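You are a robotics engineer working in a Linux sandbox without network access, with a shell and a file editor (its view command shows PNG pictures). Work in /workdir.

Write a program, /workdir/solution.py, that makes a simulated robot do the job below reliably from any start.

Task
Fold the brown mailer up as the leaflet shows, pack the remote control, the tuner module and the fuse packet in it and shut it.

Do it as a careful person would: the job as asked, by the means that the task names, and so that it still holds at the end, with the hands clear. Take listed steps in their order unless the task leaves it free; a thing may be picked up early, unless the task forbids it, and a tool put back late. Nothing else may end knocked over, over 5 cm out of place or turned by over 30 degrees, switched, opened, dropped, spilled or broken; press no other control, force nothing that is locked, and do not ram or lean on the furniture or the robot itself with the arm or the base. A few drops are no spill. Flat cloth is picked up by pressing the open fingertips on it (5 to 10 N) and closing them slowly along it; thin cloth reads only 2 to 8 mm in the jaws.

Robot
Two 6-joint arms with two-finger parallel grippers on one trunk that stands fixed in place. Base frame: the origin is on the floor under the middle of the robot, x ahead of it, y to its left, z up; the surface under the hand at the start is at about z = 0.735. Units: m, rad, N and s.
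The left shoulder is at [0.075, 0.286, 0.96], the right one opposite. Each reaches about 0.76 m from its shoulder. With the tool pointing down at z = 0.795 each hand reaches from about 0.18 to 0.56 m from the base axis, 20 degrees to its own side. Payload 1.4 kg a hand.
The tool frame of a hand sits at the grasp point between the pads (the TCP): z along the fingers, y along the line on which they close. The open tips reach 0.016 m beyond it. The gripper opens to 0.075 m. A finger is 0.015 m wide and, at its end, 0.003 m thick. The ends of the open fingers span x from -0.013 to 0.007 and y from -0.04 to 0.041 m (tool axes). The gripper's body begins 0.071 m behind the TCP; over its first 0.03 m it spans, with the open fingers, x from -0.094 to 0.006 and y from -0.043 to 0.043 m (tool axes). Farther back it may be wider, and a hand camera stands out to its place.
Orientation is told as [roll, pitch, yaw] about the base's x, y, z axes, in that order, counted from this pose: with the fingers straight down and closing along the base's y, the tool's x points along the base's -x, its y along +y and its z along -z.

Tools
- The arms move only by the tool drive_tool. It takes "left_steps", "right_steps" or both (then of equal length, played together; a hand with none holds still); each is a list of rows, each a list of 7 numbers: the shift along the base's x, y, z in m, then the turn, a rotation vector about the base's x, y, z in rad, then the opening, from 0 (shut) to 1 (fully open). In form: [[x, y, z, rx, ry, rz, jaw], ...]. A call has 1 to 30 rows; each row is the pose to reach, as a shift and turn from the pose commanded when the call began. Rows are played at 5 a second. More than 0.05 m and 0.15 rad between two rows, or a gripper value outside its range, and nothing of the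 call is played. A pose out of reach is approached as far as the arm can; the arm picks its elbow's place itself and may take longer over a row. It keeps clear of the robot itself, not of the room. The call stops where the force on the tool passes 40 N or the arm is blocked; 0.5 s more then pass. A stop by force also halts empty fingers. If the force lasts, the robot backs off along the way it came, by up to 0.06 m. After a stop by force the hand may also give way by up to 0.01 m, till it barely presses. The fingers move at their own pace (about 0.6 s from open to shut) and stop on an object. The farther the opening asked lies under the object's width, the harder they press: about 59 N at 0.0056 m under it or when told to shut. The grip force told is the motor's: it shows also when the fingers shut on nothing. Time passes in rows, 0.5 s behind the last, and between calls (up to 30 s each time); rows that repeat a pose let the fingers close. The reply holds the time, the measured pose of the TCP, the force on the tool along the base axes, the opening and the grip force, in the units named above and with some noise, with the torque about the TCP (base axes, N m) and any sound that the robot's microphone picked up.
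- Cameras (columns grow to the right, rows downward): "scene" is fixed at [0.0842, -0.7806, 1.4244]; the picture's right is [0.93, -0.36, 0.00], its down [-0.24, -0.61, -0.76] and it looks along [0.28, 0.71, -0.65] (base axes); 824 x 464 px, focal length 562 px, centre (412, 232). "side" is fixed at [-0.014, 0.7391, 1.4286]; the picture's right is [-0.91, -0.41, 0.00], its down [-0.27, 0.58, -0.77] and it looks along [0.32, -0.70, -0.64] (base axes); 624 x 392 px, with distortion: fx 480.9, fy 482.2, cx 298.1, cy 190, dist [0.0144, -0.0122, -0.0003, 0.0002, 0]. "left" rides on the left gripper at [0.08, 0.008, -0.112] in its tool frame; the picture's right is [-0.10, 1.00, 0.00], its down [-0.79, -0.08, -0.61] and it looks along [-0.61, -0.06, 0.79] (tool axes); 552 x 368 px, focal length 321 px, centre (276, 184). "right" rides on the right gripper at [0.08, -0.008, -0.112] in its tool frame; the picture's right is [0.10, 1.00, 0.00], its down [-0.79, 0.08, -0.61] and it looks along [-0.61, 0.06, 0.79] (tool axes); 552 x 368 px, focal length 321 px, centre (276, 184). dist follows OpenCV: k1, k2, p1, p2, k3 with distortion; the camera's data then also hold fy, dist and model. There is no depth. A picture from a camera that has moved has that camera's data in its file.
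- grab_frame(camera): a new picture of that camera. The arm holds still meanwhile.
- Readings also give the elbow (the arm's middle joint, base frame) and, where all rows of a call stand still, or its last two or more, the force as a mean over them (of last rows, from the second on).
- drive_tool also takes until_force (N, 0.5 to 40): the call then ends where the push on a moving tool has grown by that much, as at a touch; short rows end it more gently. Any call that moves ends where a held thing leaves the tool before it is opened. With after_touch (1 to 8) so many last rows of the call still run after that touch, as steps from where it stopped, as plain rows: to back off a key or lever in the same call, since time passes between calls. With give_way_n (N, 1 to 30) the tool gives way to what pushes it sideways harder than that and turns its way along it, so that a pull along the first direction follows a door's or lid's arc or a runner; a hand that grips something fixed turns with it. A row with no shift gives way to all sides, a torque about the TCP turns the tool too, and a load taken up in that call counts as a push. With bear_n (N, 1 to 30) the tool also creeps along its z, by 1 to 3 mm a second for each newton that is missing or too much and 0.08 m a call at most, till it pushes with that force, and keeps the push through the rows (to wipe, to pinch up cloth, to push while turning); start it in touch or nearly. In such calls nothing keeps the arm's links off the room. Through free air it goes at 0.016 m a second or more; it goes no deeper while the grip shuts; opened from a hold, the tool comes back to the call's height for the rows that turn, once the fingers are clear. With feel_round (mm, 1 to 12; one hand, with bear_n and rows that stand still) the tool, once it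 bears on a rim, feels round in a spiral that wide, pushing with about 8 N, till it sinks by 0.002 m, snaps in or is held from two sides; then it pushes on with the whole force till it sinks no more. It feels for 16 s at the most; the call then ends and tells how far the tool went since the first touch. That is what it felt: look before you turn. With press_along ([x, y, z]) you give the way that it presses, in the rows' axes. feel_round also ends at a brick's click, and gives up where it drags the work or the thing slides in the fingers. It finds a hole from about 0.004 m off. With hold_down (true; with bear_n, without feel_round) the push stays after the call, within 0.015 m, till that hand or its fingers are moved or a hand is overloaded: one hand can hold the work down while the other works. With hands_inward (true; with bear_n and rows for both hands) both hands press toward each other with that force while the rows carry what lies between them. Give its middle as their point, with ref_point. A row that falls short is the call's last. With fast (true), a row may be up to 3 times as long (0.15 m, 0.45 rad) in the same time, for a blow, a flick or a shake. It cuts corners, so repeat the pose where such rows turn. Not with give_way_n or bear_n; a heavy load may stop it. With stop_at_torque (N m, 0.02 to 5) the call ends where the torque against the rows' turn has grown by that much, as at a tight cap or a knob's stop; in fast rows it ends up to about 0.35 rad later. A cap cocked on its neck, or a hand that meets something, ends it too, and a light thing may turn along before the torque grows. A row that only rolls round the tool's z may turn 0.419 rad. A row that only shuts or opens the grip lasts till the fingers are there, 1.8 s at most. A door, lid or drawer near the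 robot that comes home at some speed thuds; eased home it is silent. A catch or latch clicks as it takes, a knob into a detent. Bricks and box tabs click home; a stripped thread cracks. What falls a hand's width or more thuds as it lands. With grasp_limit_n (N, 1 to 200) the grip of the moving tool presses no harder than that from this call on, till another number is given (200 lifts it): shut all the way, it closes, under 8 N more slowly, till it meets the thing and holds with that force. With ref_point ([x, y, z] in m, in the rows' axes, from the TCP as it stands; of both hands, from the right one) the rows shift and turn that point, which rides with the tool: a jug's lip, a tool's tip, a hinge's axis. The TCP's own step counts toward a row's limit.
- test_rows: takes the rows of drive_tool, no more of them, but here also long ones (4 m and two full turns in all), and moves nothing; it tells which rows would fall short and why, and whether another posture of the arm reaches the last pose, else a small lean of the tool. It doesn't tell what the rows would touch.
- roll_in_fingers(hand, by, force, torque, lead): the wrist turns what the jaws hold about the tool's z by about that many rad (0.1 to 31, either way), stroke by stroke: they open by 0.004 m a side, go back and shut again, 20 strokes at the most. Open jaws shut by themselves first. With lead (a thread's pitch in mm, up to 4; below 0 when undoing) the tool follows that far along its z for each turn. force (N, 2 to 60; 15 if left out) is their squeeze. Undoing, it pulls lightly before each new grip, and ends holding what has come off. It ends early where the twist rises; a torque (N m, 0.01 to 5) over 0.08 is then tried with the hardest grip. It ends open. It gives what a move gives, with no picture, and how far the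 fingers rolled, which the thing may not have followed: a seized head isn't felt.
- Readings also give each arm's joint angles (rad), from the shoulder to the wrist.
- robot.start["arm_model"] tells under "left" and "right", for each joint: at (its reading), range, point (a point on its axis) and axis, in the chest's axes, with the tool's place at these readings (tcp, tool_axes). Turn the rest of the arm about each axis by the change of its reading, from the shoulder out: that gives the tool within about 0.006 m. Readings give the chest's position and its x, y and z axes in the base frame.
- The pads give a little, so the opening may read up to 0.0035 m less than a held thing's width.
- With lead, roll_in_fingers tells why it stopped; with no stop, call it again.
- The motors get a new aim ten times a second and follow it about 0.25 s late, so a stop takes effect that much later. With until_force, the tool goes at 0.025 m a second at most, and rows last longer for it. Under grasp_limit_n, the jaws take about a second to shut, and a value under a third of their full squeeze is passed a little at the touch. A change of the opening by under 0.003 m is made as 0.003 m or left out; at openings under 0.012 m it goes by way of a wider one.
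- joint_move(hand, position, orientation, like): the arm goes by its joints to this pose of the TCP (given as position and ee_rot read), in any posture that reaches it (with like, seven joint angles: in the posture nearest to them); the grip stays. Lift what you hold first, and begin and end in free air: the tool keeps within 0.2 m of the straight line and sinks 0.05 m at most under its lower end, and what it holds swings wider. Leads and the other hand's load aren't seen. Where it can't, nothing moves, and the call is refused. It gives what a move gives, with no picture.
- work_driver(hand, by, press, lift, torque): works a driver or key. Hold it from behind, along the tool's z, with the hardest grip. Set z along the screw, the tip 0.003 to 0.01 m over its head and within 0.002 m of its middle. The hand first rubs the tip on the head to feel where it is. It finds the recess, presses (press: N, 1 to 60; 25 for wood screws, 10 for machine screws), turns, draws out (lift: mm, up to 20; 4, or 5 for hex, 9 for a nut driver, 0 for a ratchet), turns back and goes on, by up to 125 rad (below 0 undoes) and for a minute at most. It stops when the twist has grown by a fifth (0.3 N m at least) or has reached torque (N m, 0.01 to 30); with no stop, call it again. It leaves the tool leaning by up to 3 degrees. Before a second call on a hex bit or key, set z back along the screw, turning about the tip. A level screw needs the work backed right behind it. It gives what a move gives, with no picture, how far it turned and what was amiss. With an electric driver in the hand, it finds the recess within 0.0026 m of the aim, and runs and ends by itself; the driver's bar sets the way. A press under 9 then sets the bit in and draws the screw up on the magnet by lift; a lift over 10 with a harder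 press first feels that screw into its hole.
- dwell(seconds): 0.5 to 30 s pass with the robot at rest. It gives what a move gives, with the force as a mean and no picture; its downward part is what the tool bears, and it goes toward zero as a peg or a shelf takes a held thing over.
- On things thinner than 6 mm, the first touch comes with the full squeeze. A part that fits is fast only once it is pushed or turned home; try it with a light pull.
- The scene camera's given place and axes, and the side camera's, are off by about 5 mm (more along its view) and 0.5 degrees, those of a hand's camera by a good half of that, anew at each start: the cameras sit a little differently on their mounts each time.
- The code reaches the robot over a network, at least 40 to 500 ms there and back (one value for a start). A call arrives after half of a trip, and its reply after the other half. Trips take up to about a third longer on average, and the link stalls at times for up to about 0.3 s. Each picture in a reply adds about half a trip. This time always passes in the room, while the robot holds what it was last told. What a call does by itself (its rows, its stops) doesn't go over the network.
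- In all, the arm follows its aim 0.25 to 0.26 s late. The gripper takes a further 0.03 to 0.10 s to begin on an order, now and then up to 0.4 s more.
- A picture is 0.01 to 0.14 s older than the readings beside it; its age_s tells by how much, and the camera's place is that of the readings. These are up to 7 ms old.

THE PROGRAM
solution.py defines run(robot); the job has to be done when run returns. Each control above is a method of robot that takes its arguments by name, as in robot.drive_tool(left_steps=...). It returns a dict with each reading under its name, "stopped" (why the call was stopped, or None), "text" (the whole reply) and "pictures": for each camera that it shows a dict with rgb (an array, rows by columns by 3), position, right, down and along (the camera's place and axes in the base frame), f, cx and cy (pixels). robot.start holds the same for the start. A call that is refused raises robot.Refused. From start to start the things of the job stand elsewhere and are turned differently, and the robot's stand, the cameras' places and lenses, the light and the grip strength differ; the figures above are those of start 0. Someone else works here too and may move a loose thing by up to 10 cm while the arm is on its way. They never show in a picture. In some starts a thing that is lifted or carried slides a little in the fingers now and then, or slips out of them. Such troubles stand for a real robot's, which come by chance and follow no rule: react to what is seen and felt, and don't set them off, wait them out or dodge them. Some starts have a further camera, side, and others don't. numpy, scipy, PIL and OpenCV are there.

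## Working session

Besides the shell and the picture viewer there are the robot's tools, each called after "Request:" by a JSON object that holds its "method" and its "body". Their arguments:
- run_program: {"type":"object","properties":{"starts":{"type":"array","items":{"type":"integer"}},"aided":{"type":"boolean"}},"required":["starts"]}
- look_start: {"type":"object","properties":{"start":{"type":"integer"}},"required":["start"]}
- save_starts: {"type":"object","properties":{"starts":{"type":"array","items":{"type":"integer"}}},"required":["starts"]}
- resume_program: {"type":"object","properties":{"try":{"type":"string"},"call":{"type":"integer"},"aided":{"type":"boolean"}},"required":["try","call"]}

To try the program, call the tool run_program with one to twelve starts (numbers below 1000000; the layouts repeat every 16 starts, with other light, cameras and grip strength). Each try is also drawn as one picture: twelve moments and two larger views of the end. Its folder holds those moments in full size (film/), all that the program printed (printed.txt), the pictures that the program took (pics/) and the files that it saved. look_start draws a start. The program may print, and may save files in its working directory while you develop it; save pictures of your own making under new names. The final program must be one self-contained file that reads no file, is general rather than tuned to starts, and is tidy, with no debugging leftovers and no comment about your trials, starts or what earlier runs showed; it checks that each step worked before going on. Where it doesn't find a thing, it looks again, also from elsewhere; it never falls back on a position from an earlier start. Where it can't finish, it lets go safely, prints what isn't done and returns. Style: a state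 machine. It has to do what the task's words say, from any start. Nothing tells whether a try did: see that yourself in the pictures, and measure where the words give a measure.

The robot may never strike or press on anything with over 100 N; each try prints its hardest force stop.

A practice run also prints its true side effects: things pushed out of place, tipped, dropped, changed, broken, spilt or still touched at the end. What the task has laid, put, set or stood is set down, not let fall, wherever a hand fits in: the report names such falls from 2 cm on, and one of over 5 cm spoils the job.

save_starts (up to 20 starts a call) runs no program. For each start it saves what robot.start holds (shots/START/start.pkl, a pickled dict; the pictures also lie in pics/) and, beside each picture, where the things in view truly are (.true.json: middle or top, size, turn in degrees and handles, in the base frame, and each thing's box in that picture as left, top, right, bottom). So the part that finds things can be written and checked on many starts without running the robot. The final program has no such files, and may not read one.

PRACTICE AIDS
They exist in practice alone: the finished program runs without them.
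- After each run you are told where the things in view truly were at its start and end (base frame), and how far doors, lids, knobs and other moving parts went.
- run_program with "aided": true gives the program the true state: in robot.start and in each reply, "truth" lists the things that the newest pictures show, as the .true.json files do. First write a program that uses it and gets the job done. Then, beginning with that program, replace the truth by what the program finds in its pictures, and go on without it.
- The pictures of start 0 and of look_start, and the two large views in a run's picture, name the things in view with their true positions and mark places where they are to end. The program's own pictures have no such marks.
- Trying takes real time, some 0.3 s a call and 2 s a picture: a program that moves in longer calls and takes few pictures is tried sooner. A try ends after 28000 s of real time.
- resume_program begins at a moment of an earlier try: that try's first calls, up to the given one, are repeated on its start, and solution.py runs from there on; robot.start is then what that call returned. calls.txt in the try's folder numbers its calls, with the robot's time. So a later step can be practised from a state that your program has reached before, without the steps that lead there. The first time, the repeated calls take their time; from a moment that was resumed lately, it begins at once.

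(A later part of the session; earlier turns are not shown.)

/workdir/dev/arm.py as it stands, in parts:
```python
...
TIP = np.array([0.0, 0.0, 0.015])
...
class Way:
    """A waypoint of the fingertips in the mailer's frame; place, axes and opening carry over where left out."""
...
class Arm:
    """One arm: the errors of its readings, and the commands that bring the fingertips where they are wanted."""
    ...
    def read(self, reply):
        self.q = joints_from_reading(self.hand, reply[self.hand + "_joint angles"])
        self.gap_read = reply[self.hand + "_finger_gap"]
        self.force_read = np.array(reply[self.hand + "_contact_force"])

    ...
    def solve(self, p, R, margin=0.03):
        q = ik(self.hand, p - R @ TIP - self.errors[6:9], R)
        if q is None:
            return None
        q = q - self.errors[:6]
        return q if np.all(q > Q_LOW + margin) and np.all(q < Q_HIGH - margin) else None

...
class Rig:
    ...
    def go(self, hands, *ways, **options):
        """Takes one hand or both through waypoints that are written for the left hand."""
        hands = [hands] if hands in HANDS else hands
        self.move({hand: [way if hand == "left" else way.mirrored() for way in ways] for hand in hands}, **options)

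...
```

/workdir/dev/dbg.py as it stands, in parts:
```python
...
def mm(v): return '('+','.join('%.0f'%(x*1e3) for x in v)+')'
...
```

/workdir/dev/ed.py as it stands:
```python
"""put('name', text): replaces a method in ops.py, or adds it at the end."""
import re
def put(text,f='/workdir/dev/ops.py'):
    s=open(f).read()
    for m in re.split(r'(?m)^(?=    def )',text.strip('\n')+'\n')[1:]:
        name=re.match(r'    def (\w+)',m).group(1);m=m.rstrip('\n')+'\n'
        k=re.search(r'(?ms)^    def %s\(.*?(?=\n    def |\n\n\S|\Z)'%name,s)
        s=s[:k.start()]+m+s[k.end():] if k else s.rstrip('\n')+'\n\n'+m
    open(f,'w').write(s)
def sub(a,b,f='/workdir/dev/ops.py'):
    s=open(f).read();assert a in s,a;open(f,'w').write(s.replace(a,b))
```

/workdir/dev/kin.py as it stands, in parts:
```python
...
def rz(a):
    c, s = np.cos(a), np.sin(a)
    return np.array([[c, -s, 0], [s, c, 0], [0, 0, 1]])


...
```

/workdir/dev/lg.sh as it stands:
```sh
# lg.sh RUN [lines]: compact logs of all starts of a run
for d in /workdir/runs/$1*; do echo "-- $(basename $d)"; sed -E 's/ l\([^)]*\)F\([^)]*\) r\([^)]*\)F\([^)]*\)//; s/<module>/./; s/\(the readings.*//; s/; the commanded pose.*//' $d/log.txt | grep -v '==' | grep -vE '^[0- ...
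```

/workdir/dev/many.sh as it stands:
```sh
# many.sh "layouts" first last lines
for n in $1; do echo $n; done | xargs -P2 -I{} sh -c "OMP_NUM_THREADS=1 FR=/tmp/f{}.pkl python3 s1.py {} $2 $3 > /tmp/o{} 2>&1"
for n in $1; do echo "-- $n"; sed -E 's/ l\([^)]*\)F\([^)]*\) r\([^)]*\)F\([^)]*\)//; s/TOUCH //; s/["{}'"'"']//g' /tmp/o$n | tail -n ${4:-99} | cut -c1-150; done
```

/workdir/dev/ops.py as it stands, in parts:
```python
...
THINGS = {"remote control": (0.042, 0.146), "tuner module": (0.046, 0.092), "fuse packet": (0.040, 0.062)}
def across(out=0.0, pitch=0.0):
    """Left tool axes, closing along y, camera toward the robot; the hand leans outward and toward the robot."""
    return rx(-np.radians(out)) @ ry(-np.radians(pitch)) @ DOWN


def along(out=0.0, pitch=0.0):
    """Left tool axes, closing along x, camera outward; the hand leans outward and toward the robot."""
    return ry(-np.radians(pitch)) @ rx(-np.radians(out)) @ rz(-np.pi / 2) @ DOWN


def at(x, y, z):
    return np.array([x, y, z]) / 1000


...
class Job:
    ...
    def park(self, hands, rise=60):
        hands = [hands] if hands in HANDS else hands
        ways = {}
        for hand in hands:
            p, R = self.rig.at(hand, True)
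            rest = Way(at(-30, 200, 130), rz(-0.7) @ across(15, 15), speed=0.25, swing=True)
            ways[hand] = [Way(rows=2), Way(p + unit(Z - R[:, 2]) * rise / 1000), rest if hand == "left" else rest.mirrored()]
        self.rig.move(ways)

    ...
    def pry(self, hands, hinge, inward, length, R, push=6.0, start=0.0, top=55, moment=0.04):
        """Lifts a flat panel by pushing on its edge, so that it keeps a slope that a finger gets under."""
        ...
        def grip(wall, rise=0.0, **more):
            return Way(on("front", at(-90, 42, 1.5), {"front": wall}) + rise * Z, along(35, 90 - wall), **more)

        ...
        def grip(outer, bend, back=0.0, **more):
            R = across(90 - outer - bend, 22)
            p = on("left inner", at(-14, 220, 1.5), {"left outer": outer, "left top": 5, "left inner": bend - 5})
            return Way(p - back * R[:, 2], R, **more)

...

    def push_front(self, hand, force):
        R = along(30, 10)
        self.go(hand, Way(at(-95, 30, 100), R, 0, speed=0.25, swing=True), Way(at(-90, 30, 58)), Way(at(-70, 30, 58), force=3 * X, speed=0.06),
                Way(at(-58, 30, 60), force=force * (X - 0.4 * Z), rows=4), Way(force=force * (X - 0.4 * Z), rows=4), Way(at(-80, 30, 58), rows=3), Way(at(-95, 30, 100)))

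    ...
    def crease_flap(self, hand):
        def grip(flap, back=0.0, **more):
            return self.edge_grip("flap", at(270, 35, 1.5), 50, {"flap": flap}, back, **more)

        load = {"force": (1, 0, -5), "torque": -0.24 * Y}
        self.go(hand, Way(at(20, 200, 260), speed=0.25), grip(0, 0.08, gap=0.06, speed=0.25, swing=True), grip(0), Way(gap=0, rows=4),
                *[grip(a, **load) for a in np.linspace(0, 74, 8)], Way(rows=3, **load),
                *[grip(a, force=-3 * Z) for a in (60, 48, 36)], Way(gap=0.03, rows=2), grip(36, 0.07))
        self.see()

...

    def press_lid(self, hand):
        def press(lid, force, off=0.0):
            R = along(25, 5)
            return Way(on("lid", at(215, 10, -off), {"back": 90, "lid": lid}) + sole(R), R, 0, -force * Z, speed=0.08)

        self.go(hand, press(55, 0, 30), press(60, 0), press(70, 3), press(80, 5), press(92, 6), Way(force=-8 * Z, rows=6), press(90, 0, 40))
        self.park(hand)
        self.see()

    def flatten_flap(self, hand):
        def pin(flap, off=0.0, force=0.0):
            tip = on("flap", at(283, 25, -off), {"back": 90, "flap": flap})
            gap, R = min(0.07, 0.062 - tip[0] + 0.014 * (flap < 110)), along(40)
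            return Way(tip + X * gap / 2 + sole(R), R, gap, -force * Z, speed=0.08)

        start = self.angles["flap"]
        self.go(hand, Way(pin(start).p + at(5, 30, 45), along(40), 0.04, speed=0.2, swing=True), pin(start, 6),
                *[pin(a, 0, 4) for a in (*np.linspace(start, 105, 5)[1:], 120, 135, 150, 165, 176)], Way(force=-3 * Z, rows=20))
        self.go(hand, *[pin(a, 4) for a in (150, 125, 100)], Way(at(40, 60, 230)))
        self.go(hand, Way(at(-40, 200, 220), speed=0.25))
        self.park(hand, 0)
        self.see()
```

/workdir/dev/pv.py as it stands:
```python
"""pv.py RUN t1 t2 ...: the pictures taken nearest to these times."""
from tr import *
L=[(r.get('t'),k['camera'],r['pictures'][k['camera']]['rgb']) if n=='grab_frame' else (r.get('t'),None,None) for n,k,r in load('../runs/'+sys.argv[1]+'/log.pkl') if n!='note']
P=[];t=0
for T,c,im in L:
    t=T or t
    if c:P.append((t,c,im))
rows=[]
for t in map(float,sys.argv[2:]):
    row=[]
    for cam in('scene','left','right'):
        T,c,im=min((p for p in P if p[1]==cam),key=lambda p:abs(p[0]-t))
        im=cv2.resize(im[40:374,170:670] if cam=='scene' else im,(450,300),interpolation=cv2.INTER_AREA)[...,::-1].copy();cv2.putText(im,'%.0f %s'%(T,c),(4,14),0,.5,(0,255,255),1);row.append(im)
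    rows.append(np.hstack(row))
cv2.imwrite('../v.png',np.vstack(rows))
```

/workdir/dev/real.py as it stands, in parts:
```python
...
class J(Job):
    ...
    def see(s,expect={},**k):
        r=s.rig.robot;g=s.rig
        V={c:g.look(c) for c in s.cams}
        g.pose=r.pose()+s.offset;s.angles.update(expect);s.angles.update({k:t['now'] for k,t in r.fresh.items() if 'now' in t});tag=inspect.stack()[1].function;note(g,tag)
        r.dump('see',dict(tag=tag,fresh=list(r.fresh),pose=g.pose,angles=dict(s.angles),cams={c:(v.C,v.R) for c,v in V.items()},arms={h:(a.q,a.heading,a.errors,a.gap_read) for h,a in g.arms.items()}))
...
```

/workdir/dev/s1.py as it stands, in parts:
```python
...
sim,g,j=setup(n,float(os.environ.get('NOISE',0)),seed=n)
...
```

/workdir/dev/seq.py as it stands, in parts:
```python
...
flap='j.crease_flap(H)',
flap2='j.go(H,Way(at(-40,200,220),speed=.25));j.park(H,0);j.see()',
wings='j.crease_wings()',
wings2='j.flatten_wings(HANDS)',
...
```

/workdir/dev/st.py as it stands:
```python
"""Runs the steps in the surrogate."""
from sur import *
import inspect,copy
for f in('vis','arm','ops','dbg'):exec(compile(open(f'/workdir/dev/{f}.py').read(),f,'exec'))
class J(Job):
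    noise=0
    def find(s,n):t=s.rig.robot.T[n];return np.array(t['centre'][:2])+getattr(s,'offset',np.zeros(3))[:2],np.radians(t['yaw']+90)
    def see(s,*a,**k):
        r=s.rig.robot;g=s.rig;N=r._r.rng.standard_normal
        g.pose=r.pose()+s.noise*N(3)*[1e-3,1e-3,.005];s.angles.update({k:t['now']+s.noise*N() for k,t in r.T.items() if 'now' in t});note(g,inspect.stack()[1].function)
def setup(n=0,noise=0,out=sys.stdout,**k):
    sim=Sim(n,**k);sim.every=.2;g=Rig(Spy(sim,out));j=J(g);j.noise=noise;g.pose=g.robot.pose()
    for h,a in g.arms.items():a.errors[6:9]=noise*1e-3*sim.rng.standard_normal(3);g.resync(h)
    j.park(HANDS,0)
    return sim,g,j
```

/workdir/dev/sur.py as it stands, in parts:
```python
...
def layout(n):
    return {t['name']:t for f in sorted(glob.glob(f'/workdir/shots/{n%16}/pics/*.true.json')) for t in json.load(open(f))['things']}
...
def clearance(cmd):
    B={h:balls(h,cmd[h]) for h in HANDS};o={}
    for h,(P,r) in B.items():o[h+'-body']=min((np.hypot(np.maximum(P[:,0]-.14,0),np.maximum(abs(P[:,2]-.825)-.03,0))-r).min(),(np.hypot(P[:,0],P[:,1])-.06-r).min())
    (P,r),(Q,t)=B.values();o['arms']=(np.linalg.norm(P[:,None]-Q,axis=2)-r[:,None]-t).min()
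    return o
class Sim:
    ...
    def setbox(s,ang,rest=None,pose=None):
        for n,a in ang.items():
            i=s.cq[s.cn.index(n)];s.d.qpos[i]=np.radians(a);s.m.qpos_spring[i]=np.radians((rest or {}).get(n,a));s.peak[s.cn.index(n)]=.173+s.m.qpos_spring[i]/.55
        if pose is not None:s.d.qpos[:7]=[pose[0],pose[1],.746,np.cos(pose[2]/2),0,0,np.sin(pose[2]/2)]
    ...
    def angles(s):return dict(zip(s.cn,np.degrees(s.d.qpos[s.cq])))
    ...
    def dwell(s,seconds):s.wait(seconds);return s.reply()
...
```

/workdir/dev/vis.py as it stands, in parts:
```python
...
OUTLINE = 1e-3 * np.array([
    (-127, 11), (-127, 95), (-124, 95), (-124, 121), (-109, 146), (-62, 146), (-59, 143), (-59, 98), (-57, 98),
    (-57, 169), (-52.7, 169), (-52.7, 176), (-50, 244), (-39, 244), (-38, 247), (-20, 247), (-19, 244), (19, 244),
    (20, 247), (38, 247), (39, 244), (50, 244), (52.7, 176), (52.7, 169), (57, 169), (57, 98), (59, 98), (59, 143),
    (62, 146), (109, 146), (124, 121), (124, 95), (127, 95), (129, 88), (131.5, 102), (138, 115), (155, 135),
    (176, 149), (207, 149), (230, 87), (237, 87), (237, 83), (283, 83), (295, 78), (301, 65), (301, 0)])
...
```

Request:
{"method": "resume_program", "body": {"try": "028_start8", "call": 274, "aided": true}}

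```text
start 8: the program ran to its end; ended at 513 s after 34 calls; force stops 0; side effects: none; picture: runs/029_start8/film.png
truly, at the start (base frame, m): brown mailer middle [0.36, 0.005, 0.747], turned -90.0 degrees; remote control middle [0.419, 0.387, 0.754], turned -159.0 degrees; brown mailer inside top [0.364, 0.005, 0.749], turned -90.0 degrees; tuner module middle [0.575, -0.282, 0.754], turned 179.0 degrees; fuse packet middle [0.358, -0.346, 0.754], turned -142.0 degrees; brown mailer left front ear middle [0.269, 0.124, 0.747], turned to -0.0 degrees (shut 90.0, open 0.0); brown mailer right front ear middle [0.271, -0.116, 0.747], turned to -0.0 degrees (shut 90.0, open 0.0); brown mailer right wall top middle [0.362, -0.168, 0.747], turned to -0.0 degrees (shut 90.0, open 0.0); brown mailer right outer wall middle [0.361, -0.129, 0.747], turned to 0.0 degrees (shut 90.0, open 0.0); brown mailer right inner wall middle [0.362, -0.206, 0.747], turned to -0.0 degrees (shut 90.0, open 0.0); brown mailer front wall middle [0.269, 0.004, 0.747], turned to 0.0 degrees (shut 90.0, open 0.0); brown mailer left outer wall middle [0.359, 0.139, 0.747], turned to 0.0 degrees (shut 90.0, open 0.0); brown mailer left wall top middle [0.359, 0.178, 0.747], turned to -0.0 degrees (shut 90.0, open 0.0); brown mailer left inner wall middle [0.359, 0.216, 0.747], turned to -0.0 degrees (shut 90.0, open 0.0); brown mailer right back ear middle [0.452, -0.115, 0.747], turned to 0.0 degrees (shut 90.0, open 0.0); brown mailer left back ear middle [0.45, 0.125, 0.747], turned to 0.0 degrees (shut 90.0, open 0.0)
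truly, at the end (base frame, m): brown mailer middle [0.406, 0.008, 0.747], turned -87.0 degrees; remote control middle [0.414, 0.01, 0.757], turned -178.0 degrees; tuner module middle [0.41, 0.0, 0.773], turned -178.0 degrees; fuse packet middle [0.412, 0.003, 0.789], turned 2.0 degrees; brown mailer right wall top middle [0.41, -0.087, 0.819], turned to 87.5 degrees (shut 90.0, open 0.0); brown mailer left wall top middle [0.401, 0.103, 0.819], turned to 87.9 degrees (shut 90.0, open 0.0); brown mailer right outer wall middle [0.41, -0.091, 0.783], turned to 89.6 degrees (shut 90.0, open 0.0); brown mailer left outer wall middle [0.401, 0.106, 0.783], turned to 89.6 degrees (shut 90.0, open 0.0); brown mailer right inner wall middle [0.41, -0.083, 0.784], turned to 91.9 degrees (shut 90.0, open 0.0); brown mailer right lid wing middle [0.412, -0.075, 0.79], turned to 98.7 degrees (shut 90.0, open 0.0); brown mailer left inner wall middle [0.401, 0.099, 0.784], turned to 91.5 degrees (shut 90.0, open 0.0); brown mailer left lid wing middle [0.404, 0.091, 0.79], turned to 99.2 degrees (shut 90.0, open 0.0); brown mailer lid middle [0.406, 0.008, 0.816], turned to 91.5 degrees (shut 90.0, open 0.0); brown mailer front wall middle [0.349, 0.005, 0.783], turned to 89.3 degrees (shut 90.0, open 0.0); brown mailer tuck flap middle [0.352, 0.005, 0.782], turned to 88.1 degrees (shut 90.0, open 0.0); brown mailer back wall middle [0.462, 0.01, 0.783], turned to 90.9 degrees (shut 90.0, open 0.0)
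truly, parts that move: brown mailer left front ear turns from 90 (shut) to 0 (open) degrees: -0 at the start, -0 to 89.5 on the way, 89.5 at the end; brown mailer right front ear turns from 90 (shut) to 0 (open) degrees: -0 at the start, -0 to 89.5 on the way, 89.5 at the end; brown mailer right wall top turns from 90 (shut) to 0 (open) degrees: -0 at the start, -0 to 89 on the way, 87.5 at the end; brown mailer right outer wall turns from 90 (shut) to 0 (open) degrees: 0 at the start, 0 to 89.6 on the way, 89.6 at the end; brown mailer right inner wall turns from 90 (shut) to 0 (open) degrees: -0 at the start, -0 to 91.9 on the way, 91.9 at the end; brown mailer front wall turns from 90 (shut) to 0 (open) degrees: 0 at the start, 0 to 89.5 on the way, 89.3 at the end; brown mailer left outer wall turns from 90 (shut) to 0 (open) degrees: 0 at the start, 0 to 89.6 on the way, 89.6 at the end; brown mailer left wall top turns from 90 (shut) to 0 (open) degrees: -0 at the start, -0 to 89.5 on the way, 87.9 at the end
```

```bash
cd /workdir/dev; sh lg.sh 029 | awk 'NF>3 || /pack|crease|flatten|tuck/' | cut -c1-150
```

```text
481     lfe=90 rfe=90 rt=88 ro=90 ri=91 front=90 lo=90 lt=89 li=91 rbe=90 lbe=90 lw=100 back=90 rw=99 flap=34 l(-4,2,-2)58 r(2,0,0)60
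486     lid=15 flap=66 l(3,-0,6)66 r(3,-0,1)60
488     flap=114 l(1,0,6)41 r(1,1,0)60
489 tuck (407,7,0) 2 
491     lid=33 l(-1,1,5)41 r(2,-1,-1)60
493     lid=57 flap=110 l(1,-2,3)41 r(2,-0,0)60
493 tuck (407,7,0) 2 
496     lid=74 l(-2,1,7)44 r(3,0,-1)60
496 tuck (409,6,0) 2 
498     flap=102 l(-0,1,1)54 r(2,0,0)60
500     lid=91 flap=88 l(0,1,5)60 r(2,-0,0)60
504 tuck (406,8,0) 3 
512 tuck (406,8,0) 3 
```

```bash
cd /workdir/dev
python3 pv.py 029_start8 489 493 512
```

```text
(no output)
```

View /workdir/v.png

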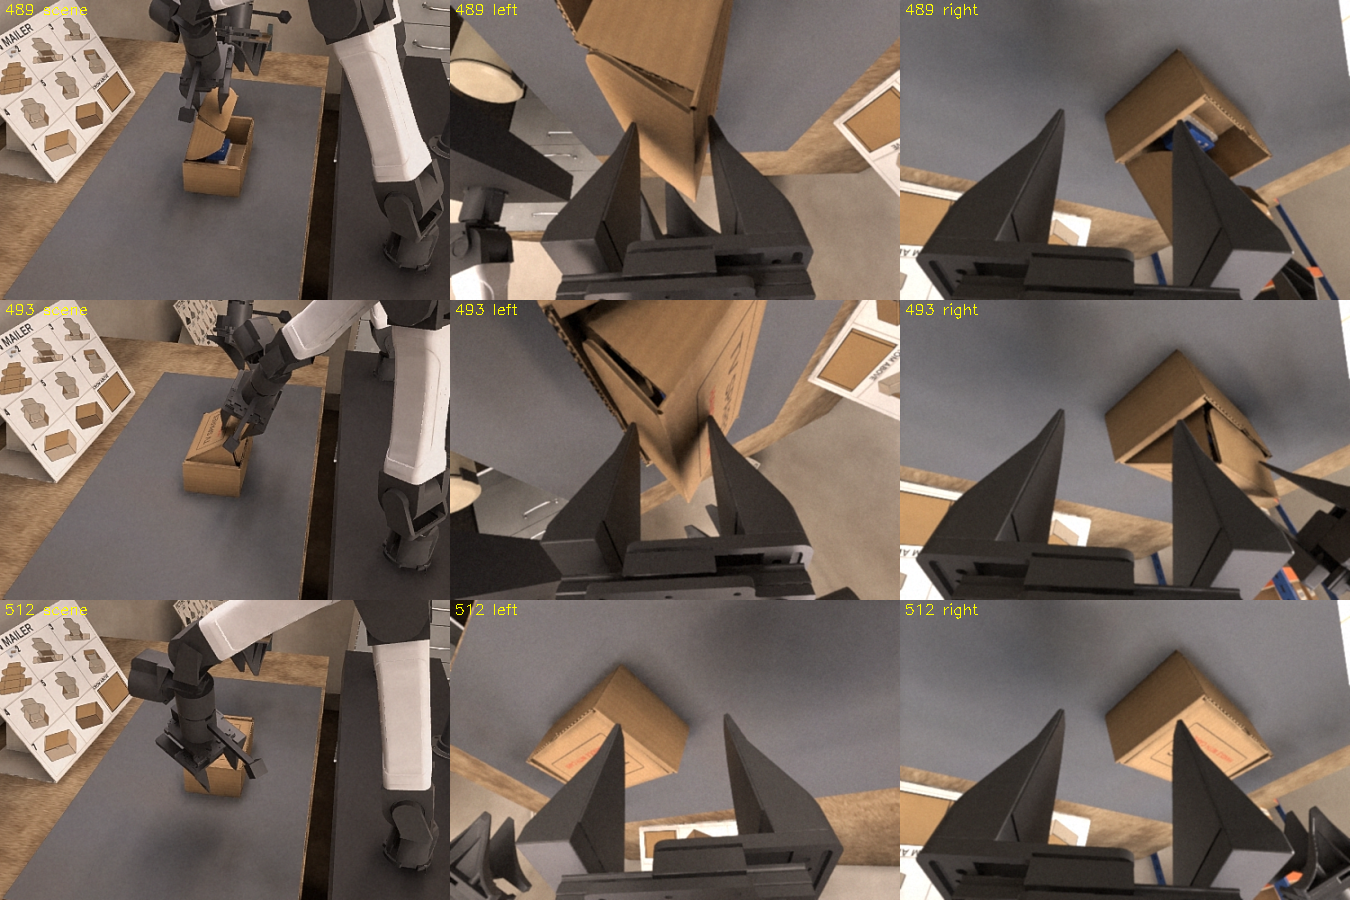

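```bash
cd /workdir/dev; cat > /tmp/p.py <<'EOF'
from st import *
sim=Sim(8);a=Arm('left',sim.start)
def show(p,R):
    tcp=p-R@TIP;C=tcp+R@np.array([.08,.008,-.112]);Rc=R@np.array([[-.1,1,0],[-.79,-.08,-.61],[-.61,-.06,.79]]).T
    def pr(P):
        x=(P-C)@Rc;return tuple((x[:2]/x[2]*321+[276,184]).round().astype(int).tolist())
    print('C',mm(C),'tips',pr(tcp+R@[0,.038,.015]),pr(tcp+R@[0,-.038,.015]),*[(P,pr(at(*P))) for P in[(0,0,35),(-57,98,0),(57,98,0),(-57,-98,70),(57,0,180),(0,245,0),(0,-245,0),(-127,0,0),(300,0,0)]])
    for b in((.31,0),(.46,0),(.41,-.105),(.36,.1)):
        q=a.solve(p+[*b,.746],R,.1);print(None if q is None else (q.round(2),{k:round(v,3) for k,v in clearance({'left':q,'right':sim.q('right')}).items() if k=='left-body'}))
show(at(-30,200,130),rz(-.7)@across(15,15))
show(at(-30,190,150),rz(-1.05)@across(10,18))
show(at(-40,180,165),rz(-1.1)@across(3,12))
EOF
PYTHONPATH=. python3 /tmp/p.py
```

```text
Traceback (most recent call last):
  File "/tmp/p.py", line 1, in <module>
    from st import *
  File "/workdir/dev/st.py", line 2, in <module>
    from sur import *
  File "/workdir/dev/sur.py", line 2, in <module>
    import numpy as np,mujoco,cv2,pickle,json,glob,sys,os
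ModuleNotFoundError: No module named 'cv2'
```

```bash
cd /workdir/dev; python3 - < /tmp/p.py
```

```text
C (-92,297,226) tips (359, 148) (196, 162) ((0, 0, 35), (191, 172)) ((-57, 98, 0), (209, 68)) ((57, 98, 0), (297, 147)) ((-57, -98, 70), (97, 194)) ((57, 0, 180), (182, 326)) ((0, 245, 0), (403, 9)) ((0, -245, 0), (126, 202)) ((-127, 0, 0), (98, 71)) ((300, 0, 0), (354, 261))
(array([-0.24, -0.03,  0.66, -0.75, -0.35, -0.4 ]), {'left-body': np.float64(0.11)})
(array([-0.15,  0.52, -0.04, -0.58, -0.36, -0.5 ]), {'left-body': np.float64(0.22)})
(array([-0.44,  0.42,  0.1 , -0.73, -0.31, -0.19]), {'left-body': np.float64(0.179)})
(array([ 0.13,  0.17,  0.43, -0.59, -0.37, -0.8 ]), {'left-body': np.float64(0.143)})
C (-66,302,243) tips (359, 148) (196, 162) ((0, 0, 35), (246, 174)) ((-57, 98, 0), (232, 71)) ((57, 98, 0), (337, 119)) ((-57, -98, 70), (174, 217)) ((57, 0, 180), (272, 316)) ((0, 245, 0), (393, -66)) ((0, -245, 0), (205, 223)) ((-127, 0, 0), (146, 109)) ((300, 0, 0), (441, 225))
(array([-0.33, -0.07,  0.59, -0.65, -0.33, -0.67]), {'left-body': np.float64(0.108)})
(array([-0.21,  0.49, -0.09, -0.49, -0.35, -0.8 ]), {'left-body': np.float64(0.25)})
(array([-0.5 ,  0.42,  0.02, -0.62, -0.31, -0.49]), {'left-body': np.float64(0.202)})
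(array([ 0.06,  0.11,  0.4 , -0.51, -0.36, -1.09]), {'left-body': np.float64(0.154)})
C (-75,279,272) tips (359, 148) (196, 162) ((0, 0, 35), (255, 188)) ((-57, 98, 0), (234, 85)) ((57, 98, 0), (338, 122)) ((-57, -98, 70), (185, 243)) ((57, 0, 180), (302, 325)) ((0, 245, 0), (373, -62)) ((0, -245, 0), (213, 253)) ((-127, 0, 0), (150, 135)) ((300, 0, 0), (450, 221))
(array([-0.5 , -0.1 ,  0.55, -0.59, -0.16, -0.58]), {'left-body': np.float64(0.104)})
(array([-0.31,  0.43, -0.08, -0.47, -0.18, -0.77]), {'left-body': np.float64(0.241)})
(array([-0.61,  0.43, -0.07, -0.52, -0.14, -0.47]), {'left-body': np.float64(0.193)})
(array([-0.07,  0.  ,  0.45, -0.52, -0.21, -1.01]), {'left-body': np.float64(0.147)})
```

```bash
cd /workdir/dev; sed -i '/^show/d' /tmp/p.py; cat >> /tmp/p.py <<'EOF'
show(at(-60,150,220),rz(.4)@along(25))
show(at(-60,150,220),rz(.3)@along(28,0))
show(at(-55,160,200),rz(.25)@along(30,0))
EOF
python3 - < /tmp/p.py
```

```text
C (-102,269,301) tips (359, 148) (196, 162) ((0, 0, 35), (279, 96)) ((-57, 98, 0), (252, -17)) ((57, 98, 0), (361, 15)) ((-57, -98, 70), (216, 159)) ((57, 0, 180), (339, 214)) ((0, 245, 0), (408, -235)) ((0, -245, 0), (237, 171)) ((-127, 0, 0), (169, 51)) ((300, 0, 0), (469, 115))
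(array([-0.58, -0.34,  0.55, -0.57, -0.24, -0.54]), {'left-body': np.float64(0.128)})
(array([-0.34,  0.2 ,  0.04, -0.54, -0.32, -0.78]), {'left-body': np.float64(0.24)})
(array([-0.68,  0.2 ,  0.04, -0.63, -0.2 , -0.45]), {'left-body': np.float64(0.188)})
(array([-0.07, -0.23,  0.46, -0.43, -0.39, -1.06]), {'left-body': np.float64(0.159)})
C (-91,277,295) tips (359, 148) (196, 162) ((0, 0, 35), (292, 83)) ((-57, 98, 0), (255, -31)) ((57, 98, 0), (373, -9)) ((-57, -98, 70), (234, 149)) ((57, 0, 180), (357, 202)) ((0, 245, 0), (407, -293)) ((0, -245, 0), (257, 159)) ((-127, 0, 0), (180, 46)) ((300, 0, 0), (498, 88))
(array([-0.54, -0.36,  0.57, -0.58, -0.32, -0.67]), {'left-body': np.float64(0.127)})
(array([-0.31,  0.19,  0.06, -0.54, -0.39, -0.9 ]), {'left-body': np.float64(0.239)})
(array([-0.65,  0.18,  0.09, -0.67, -0.28, -0.56]), {'left-body': np.float64(0.19)})
(array([-0.03, -0.22,  0.45, -0.4 , -0.46, -1.21]), {'left-body': np.float64(0.158)})
C (-80,291,270) tips (359, 148) (196, 162) ((0, 0, 35), (294, 94)) ((-57, 98, 0), (251, -15)) ((57, 98, 0), (373, 0)) ((-57, -98, 70), (238, 159)) ((57, 0, 180), (360, 216)) ((0, 245, 0), (395, -285)) ((0, -245, 0), (264, 162)) ((-127, 0, 0), (180, 61)) ((300, 0, 0), (511, 87))
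(array([-0.46, -0.37,  0.66, -0.65, -0.39, -0.79]), {'left-body': np.float64(0.113)})
(array([-0.26,  0.2 ,  0.13, -0.61, -0.45, -1.  ]), {'left-body': np.float64(0.234)})
(array([-0.6 ,  0.16,  0.19, -0.76, -0.34, -0.65]), {'left-body': np.float64(0.189)})
(array([ 0.05, -0.18,  0.51, -0.44, -0.51, -1.34]), {'left-body': np.float64(0.148)})
```

```bash
cd /workdir/dev; sed -i '/^show/d' /tmp/p.py; sed -i 's/(0,245,0),/(-50,245,0),(50,245,0),(109,146,0),/' /tmp/p.py; cat >> /tmp/p.py <<'EOF'
show(at(-90,170,215),rz(.95)@along(18))
show(at(-85,185,200),rz(.95)@along(18))
show(at(-85,185,200),rz(1.05)@along(20))
EOF
python3 - < /tmp/p.py
```

```text
C (-179,244,311) tips (359, 148) (196, 162) ((0, 0, 35), (215, 137)) ((-57, 98, 0), (238, 39)) ((57, 98, 0), (304, 102)) ((-57, -98, 70), (124, 172)) ((57, 0, 180), (246, 261)) ((-50, 245, 0), (372, -71)) ((50, 245, 0), (419, 21)) ((109, 146, 0), (359, 106)) ((0, -245, 0), (122, 189)) ((-127, 0, 0), (124, 51)) ((300, 0, 0), (340, 203))
(array([-0.69, -0.4 ,  0.58, -0.5 ,  0.02,  0.06]), {'left-body': np.float64(0.116)})
(array([-0.39,  0.11,  0.15, -0.57, -0.07, -0.22]), {'left-body': np.float64(0.216)})
(array([-0.74,  0.16,  0.1 , -0.57,  0.04,  0.11]), {'left-body': np.float64(0.166)})
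(array([-0.11, -0.36,  0.55, -0.47, -0.15, -0.49]), {'left-body': np.float64(0.144)})
C (-174,259,296) tips (359, 148) (196, 162) ((0, 0, 35), (203, 150)) ((-57, 98, 0), (223, 53)) ((57, 98, 0), (293, 115)) ((-57, -98, 70), (111, 185)) ((57, 0, 180), (232, 277)) ((-50, 245, 0), (355, -54)) ((50, 245, 0), (406, 35)) ((109, 146, 0), (349, 118)) ((0, -245, 0), (113, 199)) ((-127, 0, 0), (108, 65)) ((300, 0, 0), (333, 212))
(array([-0.61, -0.42,  0.66, -0.55, -0.  , -0.01]), {'left-body': np.float64(0.105)})
(array([-0.34,  0.11,  0.21, -0.62, -0.09, -0.27]), {'left-body': np.float64(0.206)})
(array([-0.7 ,  0.14,  0.18, -0.63,  0.02,  0.07]), {'left-body': np.float64(0.176)})
(array([-0.03, -0.34,  0.6 , -0.53, -0.17, -0.56]), {'left-body': np.float64(0.136)})
C (-184,251,292) tips (359, 148) (196, 162) ((0, 0, 35), (186, 138)) ((-57, 98, 0), (213, 41)) ((57, 98, 0), (279, 109)) ((-57, -98, 70), (86, 170)) ((57, 0, 180), (211, 269)) ((-50, 245, 0), (356, -54)) ((50, 245, 0), (396, 40)) ((109, 146, 0), (333, 116)) ((0, -245, 0), (84, 183)) ((-127, 0, 0), (89, 43)) ((300, 0, 0), (310, 206))
(array([-0.62, -0.46,  0.68, -0.57,  0.03,  0.09]), {'left-body': np.float64(0.106)})
(array([-0.34,  0.07,  0.26, -0.67, -0.06, -0.17]), {'left-body': np.float64(0.197)})
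(array([-0.7 ,  0.11,  0.22, -0.67,  0.06,  0.17]), {'left-body': np.float64(0.165)})
(array([-0.02, -0.38,  0.63, -0.56, -0.16, -0.47]), {'left-body': np.float64(0.139)})
```

```bash
cd /workdir/dev; ls ../runs | tr '\n' ' '; sh lg.sh 013_start8 | cut -c1-100 | head -40
```

```text
002_start0 003_start0 003_start8 004_start8 006_start11 006_start12 006_start13 006_start5 006_start7 006_start8 007_start0 007_start11 007_start12 007_start13 007_start5 007_start6 007_start7 007_start8 008_start0 008_start11 008_start12 008_start5 008_start8 009_start11 009_start12 009_start13 009_start14 009_start8 010_start11 010_start12 010_start13 010_start8 011_start11 011_start12 011_start13 011_start14 011_start8 012_start11 012_start3 012_start8 012_start9 013_start0 013_start10 013_start3 013_start8 014_start8 015_start8 016_start8 017_start8 018_start8 019_start8 020_start8 021_start8 022_start8 023_start8 024_start8 025_start8 026_start8 027_start8 028_start8 029_start8 -- 013_start8
13 offset (-8,10,0)
29 back_ear (360,5,0) 0 lbe=22
38 back_ear (360,5,0) 0 lbe=87
46 pry_side (360,5,0) 0 lt=4 li=23
63 back_ear (361,5,0) 0 rbe=18
72 back_ear (361,5,0) 0 rbe=88
81 pry_side (361,5,0) 0 rt=4 ri=23
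92 front_wall (367,3,0) 3 front=7
99 front_wall (367,3,0) 3 front=24
109 front_wall (367,3,0) 3 front=76
118 . (367,3,0) 3 front=86
128 front_ear (367,2,0) 3 lfe=93
136 . (368,1,0) 3 front=70
144 . (367,2,0) 3 front=86
153 front_ear (368,3,0) 4 rfe=93
159 . (363,5,1) 3 lfe=73 front=75
182 raise_back (393,4,1) 0 rbe=68 lbe=69 back=28
198 raise_back (398,3,1) 1 back=42
202 raise_back (399,1,1) 2 
207 . (399,2,1) 2 rfe=100 back=86
219 lift_side (398,3,0) 2 rfe=93 ro=78 ri=18 front=72
229 roll_side (397,6,0) 1 rt=86 ro=-0 ri=40 rbe=88
248 lift_side (398,8,0) 2 lfe=85 lo=78 li=19 lbe=80 back=39
254 ! stopped in row 18 (left hand): the held thing left the tool
254 TROUBLE Trouble('a move was cut short') ['roll_side', 'go', 'move']
254 run (398,8,0) 2 rt=77 lt=-7 li=7 lbe=82
```

```bash
cd /workdir/dev; python3 pv.py 013_start8 29 46 99 128 182; python3 -c "
import cv2;i=cv2.imread('../v.png');cv2.imwrite('../v.png',cv2.resize(i,None,fx=.85,fy=.85,interpolation=cv2.INTER_AREA))"
```

```text
(no output)
```

View /workdir/v.png

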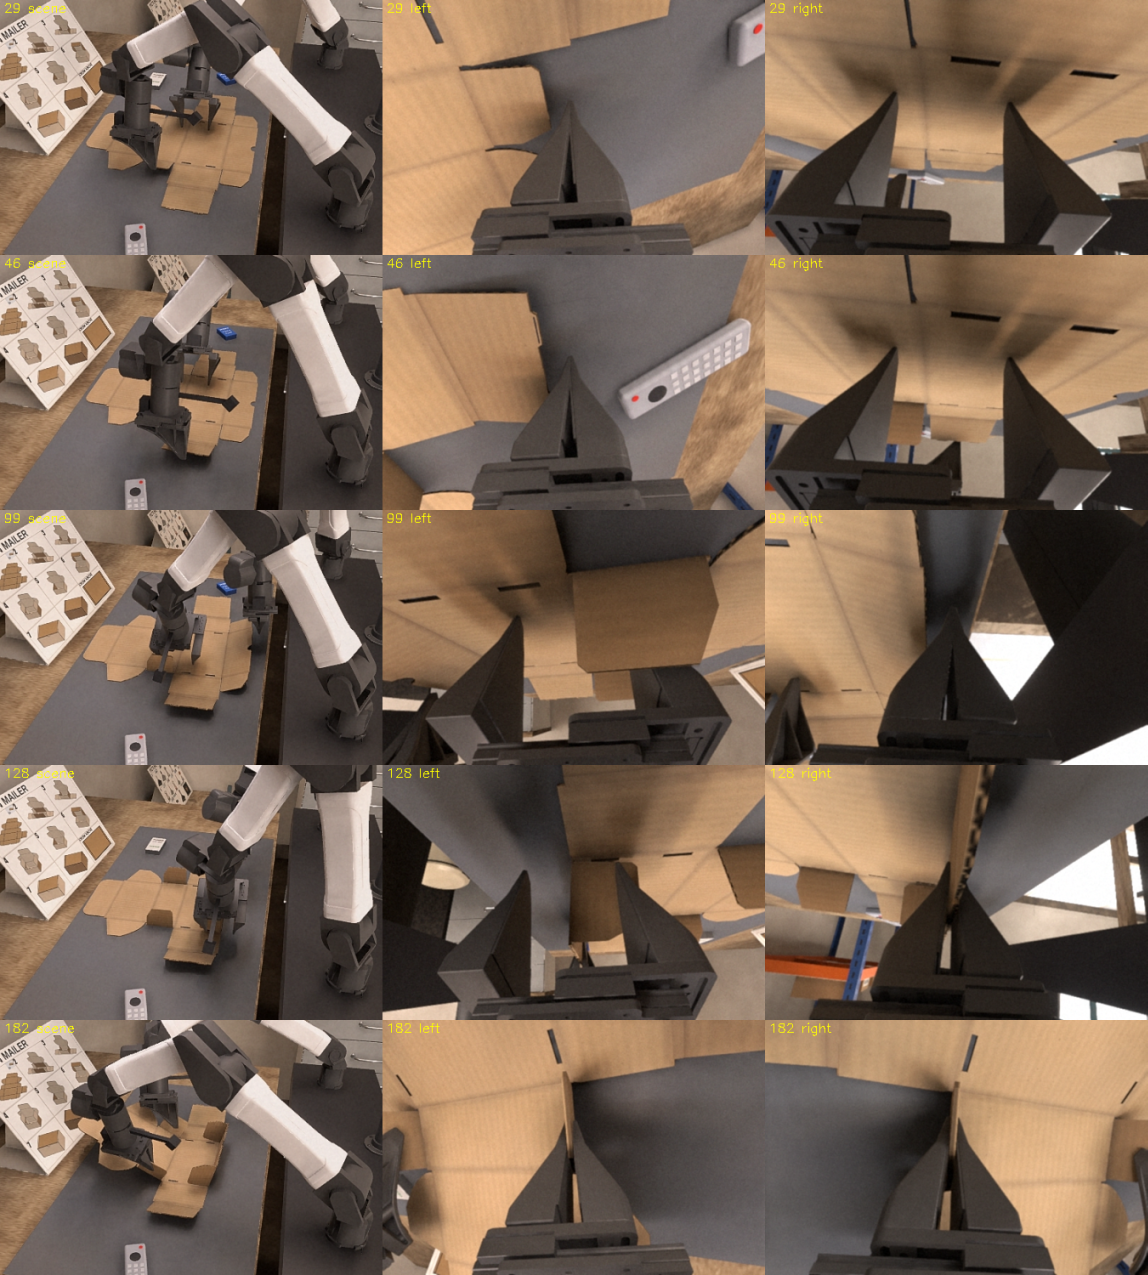

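```bash
cd /workdir/dev; python3 - <<'EOF'
from ed import *
import re
sub("rest = Way(at(-30, 200, 130), rz(-0.7) @ across(15, 15), speed=0.25, swing=True)","rest = Way(at(-55, 170, 190), rz(0.45) @ along(18), 0.075, speed=0.25, swing=True)")
s=open('ops.py').read()
for n in('push_front','flatten_flap','press_lid'):
    s=re.sub(r'(?ms)^    def %s\(.*?(?=^    def |\Z)'%n,'',s)
open('ops.py','w').write(s.rstrip('\n')+'\n')
sub("""grip(36, 0.07))
        self.see()""","""grip(36, 0.07),
                Way(at(-40, 190, 240), speed=0.25))
        self.park(hand, 0)
        self.see()""")
sub("flap2='j.go(H,Way(at(-40,200,220),speed=.25));j.park(H,0);j.see()',\n","",'seq.py')
EOF
time sh many.sh "0 1 3 10" slide tuck 99 | grep -E '^--|!|TROUBLE|tuck|Error' | cut -c1-130
```

```text
-- 0
253 !  sound: a click
285 !  sound: a click
307 !  arms: (8, 19)
312 !  arms: (-2, 16)
327 !  arms: (11, 22)
331 !  arms: (2, 15)
342 !  right-body: (10, 18)
348 !  arms: (11, 25)
352 !  arms: (2, 14)
411 tuck (375,-10,-0) -0 lid=14 flap=115
414 tuck (375,-10,-0) -0 lid=60 flap=108
416 tuck (375,-10,-0) -0 lid=78 flap=104
421 tuck (372,-12,-0) -1 lid=95 flap=85
426 tuck (372,-12,-0) -1 
-- 1
TROUBLE the left hand does not reach [ 0.332 -0.045  0.803] [pinch_front:204]
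-- 3
TROUBLE the right hand does not reach [0.307 0.035 0.803] [pinch_front:204]
-- 10
238 !  sound: a click
274 !  sound: a click
295 !  arms: (9, 14)
300 !  arms: (-2, 16)
339 !  arms: (4, 14)
398 tuck (377,-31,-0) -1 lid=13 flap=115
400 tuck (377,-31,-0) -1 lid=60 flap=107
402 tuck (377,-31,-0) -1 lid=78 flap=104
407 tuck (372,-34,-0) -2 lid=95 flap=85
412 tuck (372,-34,-0) -2 
real	1m10.194s
user	1m49.028s
sys	0m0.331s
```

```bash
cd /workdir/dev; python3 - <<'EOF'
from st import *
rim=np.vstack([OUTLINE,OUTLINE[::-1]*[1,-1]]).astype(np.float32)*1e3
for n in range(16):
    T=layout(n);c=np.array(T['brown mailer']['centre'][:2]);P=[]
    for k,(w,l) in THINGS.items():
        t=T[k];R=rz(np.radians(t['yaw']))[:2,:2]
        P+=[(t['centre'][:2]-c+R@[a*w/2,b*l/2])*1e3 for a in(-1,0,1) for b in np.linspace(-1,1,9)]
    dx=np.clip(c[0],.36,.39)-c[0]
    print(n,c,[(k[:4],((T[k]['centre'][:2]-c)*1e3).round().astype(int).tolist()) for k in THINGS],[round(min(-cv2.pointPolygonTest(rim,tuple(map(float,p-[dx*1e3,-f*c[1]*1e3])),True) for p in P)) for f in(0,.5,.75,1)])
EOF
```

```text
0 [ 0.317 -0.02 ] [('remo', [101, 413]), ('tune', [189, -373]), ('fuse', [-45, -388])] [121, 128, 124, 119]
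1 [ 0.409 -0.105] [('remo', [-14, 377]), ('tune', [165, -228]), ('fuse', [0, -351])] [28, 5, -21, -46]
2 [ 0.41  -0.087] [('remo', [59, 427]), ('tune', [189, -231]), ('fuse', [-21, -420])] [48, 70, 52, 36]
3 [0.362 0.1  ] [('remo', [41, 391]), ('tune', [199, -356]), ('fuse', [-80, -336])] [68, 31, 13, -1]
4 [ 0.317 -0.02 ] [('remo', [90, 387]), ('tune', [160, -242]), ('fuse', [85, -409])] [43, 45, 45, 46]
5 [ 0.417 -0.02 ] [('remo', [7, 387]), ('tune', [182, -318]), ('fuse', [136, -419])] [93, 83, 78, 73]
6 [ 0.31  -0.045] [('remo', [13, 401]), ('tune', [159, -237]), ('fuse', [-44, -326])] [26, 27, 27, 28]
7 [ 0.412 -0.028] [('remo', [-13, 362]), ('tune', [132, -361]), ('fuse', [-32, -325])] [55, 57, 50, 43]
8 [0.36  0.005] [('remo', [59, 382]), ('tune', [215, -287]), ('fuse', [-2, -351])] [64, 66, 65, 64]
9 [ 0.417 -0.02 ] [('remo', [29, 388]), ('tune', [203, -227]), ('fuse', [126, -414])] [39, 49, 54, 49]
10 [ 0.461 -0.034] [('remo', [16, 377]), ('tune', [164, -348]), ('fuse', [-42, -386])] [78, 66, 61, 57]
11 [ 0.361 -0.005] [('remo', [-13, 376]), ('tune', [163, -364]), ('fuse', [31, -402])] [78, 75, 74, 73]
12 [ 0.367 -0.02 ] [('remo', [43, 422]), ('tune', [150, -220]), ('fuse', [10, -419])] [40, 50, 50, 50]
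13 [ 0.361 -0.002] [('remo', [74, 418]), ('tune', [110, -366]), ('fuse', [-57, -355])] [74, 75, 76, 76]
14 [ 0.367 -0.07 ] [('remo', [3, 410]), ('tune', [212, -263]), ('fuse', [83, -339])] [64, 99, 85, 68]
15 [0.412 0.04 ] [('remo', [54, 377]), ('tune', [203, -341]), ('fuse', [32, -346])] [74, 54, 44, 34]
```

```bash
cd /workdir/dev; tail -n 12 /tmp/o1 | cut -c1-150; for s in 3 10 0; do sh lg.sh 013_start$s | grep -E '^--|front_wall|back_ear|pry_side|front_ear' | cut -c1-100; done
```

```text
59 back_ear l(1,2,-3)F(0,0,0) r(-3,1,-0)F(-0,-1,25) (391,-106,-0) -0 lbe=16
67 back_ear l(-2,2,-4)F(0,0,0) r(-3,1,-0)F(0,-1,25) (391,-106,-0) -0 lbe=91
76 pry_side l(-1,2,-5)F(0,0,0) r(-3,1,-0)F(0,-1,25) (391,-106,-0) -0 li=31
86 front_wall l(8,-2,-3)F(0,0,0) r(-1,1,-0)F(2,-1,25) (395,-105,-0) -2 
91 front_wall l(9,-2,-3)F(0,0,0) r(0,1,-0)F(2,-1,25) (399,-104,-0) -3 
97 front_wall l(9,-2,-3)F(0,0,0) r(1,1,-0)F(2,-1,25) (401,-104,-0) -4 
102 front_wall l(8,-2,-3)F(0,0,0) r(2,1,0)F(2,-1,25) (404,-103,-0) -6 
107 front_wall l(8,-3,-3)F(0,0,0) r(2,1,0)F(2,-1,25) (405,-103,-0) -6 
113 front_wall l(8,-3,-3)F(0,0,0) r(4,2,0)F(2,-1,25) (409,-103,-0) -8 
118 front_wall l(8,-3,-3)F(0,0,0) r(5,2,0)F(2,-1,25) (413,-102,-0) -10 
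129 front_wall l(-0,2,-4)F(0,0,0) r(5,2,0)F(2,-1,24) (413,-102,-0) -10 
TROUBLE the left hand does not reach [ 0.332 -0.045  0.803] ['pinch_front:204']
-- 013_start3
30 back_ear (362,100,0) 0 lbe=20
39 back_ear (362,100,0) 0 lbe=88
48 pry_side (362,100,0) 0 lt=5 li=23
65 back_ear (362,100,0) 0 rbe=16
73 back_ear (362,100,0) 0 rbe=90
83 pry_side (362,100,0) 0 rt=6 ri=20
93 front_wall (366,99,0) 2 
100 front_wall (367,99,0) 2 front=21
107 front_wall (367,98,0) 2 front=29
117 front_wall (367,98,0) 2 front=76
135 TROUBLE Trouble('a move was cut short') ['front_ear', 'go', 'move']
-- 013_start10
42 back_ear (392,-34,0) 0 rbe=20
51 back_ear (392,-34,0) 0 rbe=90
60 pry_side (392,-34,0) 0 ri=22 rt=5
77 back_ear (392,-34,0) 0 lbe=19
86 back_ear (392,-34,0) 0 lbe=90
95 pry_side (392,-34,0) 0 li=23 lt=3
106 front_wall (396,-33,0) -2 front=8
113 front_wall (396,-33,0) -2 front=28
123 front_wall (396,-33,0) -2 front=76
142 front_ear (397,-32,0) -2 rfe=93
166 TROUBLE Trouble('a move was cut short') ['front_ear', 'go', 'move']
-- 013_start0
42 back_ear (371,-21,0) -1 rbe=21
52 back_ear (371,-21,0) -1 rbe=89
61 pry_side (371,-21,0) -1 ri=25 rt=4
80 back_ear (371,-21,0) -1 lbe=20
89 back_ear (371,-21,0) -1 lbe=88
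99 pry_side (371,-21,0) -1 lt=3 li=25
110 front_wall (375,-19,0) -3 front=4
118 front_wall (375,-19,0) -3 front=23
128 front_wall (375,-19,0) -3 front=76
149 front_ear (376,-19,0) -3 rfe=93
176 front_ear (374,-19,0) -3 lfe=35
```

```bash
cd /workdir/dev; python3 - <<'EOF'
from ed import *
sub("at(-55, 170, 190), rz(0.45) @ along(18)","at(-60, 205, 185), rz(0.42) @ along(22)")
sub("    def see(","""    def pry(s,hands,hinge,inward,*a,**k):
        Job.pry(s,hands,hinge,inward,*a,**k);sim=s.rig.robot._r
        if inward[0] and sim.angles()['front']<3:sim.setbox({'front':24});s.rig.robot.dwell(seconds=.2)
    def see(""",'st.py')
EOF
time sh many.sh "0 1 2 3 4 5 6 7 8 9 10 11 12 13 14 15" slide tuck 99 | grep -E '^--|!|TROUBLE|tuck.*lid=(9|[0-5] )|Error' | grep -v 'a click$' | cut -c1-130
```

```text
-- 0
324 !  right-body: (10, 18)
403 tuck (370,-19,-0) -0 lid=95 flap=85
-- 1
TROUBLE the right hand does not reach [ 0.347 -0.289  0.986] [crease_flap:304]
-- 2
TROUBLE the right hand does not reach [ 0.35  -0.276  0.986] [crease_flap:304]
-- 3
79 !  right-body: (11, 12)
262 !  left-body: (7, 11)
266 !  sound: a click left-body: (3, 8)
TROUBLE the left hand does not reach [0.337 0.281 0.986] [crease_flap:304]
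-- 4
88 !  left-body: (12, 28)
-- 5
-- 6
310 !  right camera/right wing
311 !  right camera/right wing
334 !  right-body: (1, 16)
413 tuck (370,-49,-0) -2 lid=95 flap=85
-- 7
397 tuck (371,-29,-0) -0 lid=95 flap=85
-- 8
388 tuck (377,2,-0) -1 lid=9 flap=115
398 tuck (373,4,-0) -0 lid=95 flap=85
-- 9
398 tuck (370,-23,-0) -1 lid=95 flap=85
-- 10
407 tuck (373,-33,-0) -1 lid=95 flap=85
-- 11
382 tuck (370,-7,-0) 0 lid=95 flap=85
-- 12
260 !  right-body: (12, 8)
390 tuck (369,-18,-0) 1 lid=95 flap=85
-- 13
212 !  left-body: (11, 7)
217 !  sound: a click left-body: (9, 8)
379 tuck (371,-1,-0) -1 lid=95 flap=85
-- 14
275 !  right-body: (12, 8)
TROUBLE the right hand does not reach [ 0.441 -0.246  0.896] [crease_wings:315]
-- 15
262 !  sound: a click left-body: (9, 6)
384 tuck (373,38,-0) 0 lid=9 flap=115
real	5m19.939s
user	10m31.203s
sys	0m1.312s
```

```bash
cd /workdir/dev; for n in 4 5 15; do tail -n 9 /tmp/o$n | sed -E 's/ l\([^)]*\)F\([^)]*\) r\([^)]*\)F\([^)]*\)//'; echo; done; grep -B2 -A1 'right-body: \|right-body\|camera' /tmp/o6 | cut -c1-120
```

```text
337 pack (379,-15,-0) 1 
353 crease_flap (378,-15,-0) 1 flap=33
373 crease_wings (373,-15,-0) 1 lw=54 rw=54
388 flatten_wings (374,-14,-0) 1 lw=99 rw=99
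394 tuck (374,-14,-0) 1 back=91 lid=12 flap=115
396 tuck (374,-14,-0) 1 lid=59 flap=109
398 tuck (374,-14,-0) 1 back=88 lid=78 flap=104
403 tuck (371,-15,-0) 0 lid=82 flap=95
408 tuck (371,-15,-0) 0 

334 pack (383,-15,-0) -0 
349 crease_flap (381,-15,-0) 0 flap=34
369 crease_wings (378,-16,-0) -0 lw=54 rw=54
385 flatten_wings (378,-15,-0) -0 lw=99 rw=99
390 tuck (379,-15,-0) -0 lid=10 flap=115
393 tuck (379,-15,-0) -0 lid=58 flap=109
394 tuck (379,-15,-0) -0 lid=78 flap=105
400 tuck (375,-18,-0) -1 lid=82 flap=96
405 tuck (375,-17,-0) -1 

328 pack (380,37,-0) 1 
343 crease_flap (379,38,-0) 0 flap=33
364 crease_wings (373,37,-0) -0 lw=54 rw=54
379 flatten_wings (373,38,-0) 0 lw=99 rw=99
384 tuck (373,38,-0) 0 lid=9 flap=115
387 tuck (373,38,-0) 0 lid=57 flap=110
389 tuck (373,38,-0) 0 lid=78 flap=104
394 tuck (370,40,-0) 1 lid=84 flap=94
399 tuck (370,40,-0) 1 

279 <module> l(-3,1,-5)F(0,0,0) r(-2,0,-3)F(0,0,0) (382,-46,-0) 1 rt=90 ri=90
301 pack l(-3,2,-4)F(0,0,0) r(-2,0,-3)F(0,0,0) (382,-46,-0) 1 lbe=91
310 !  TOUCH {'right camera/right wing'}
311 !  TOUCH {'right camera/right wing'}
327 pack l(-4,2,-4)F(0,0,0) r(-2,0,-2)F(0,0,0) (382,-46,-0) 1 
334 !  TOUCH {"{'right-body': (1, 16)}"}
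347 pack l(-4,2,-4)F(0,0,0) r(-2,0,-2)F(0,0,0) (382,-46,-0) 1 
```

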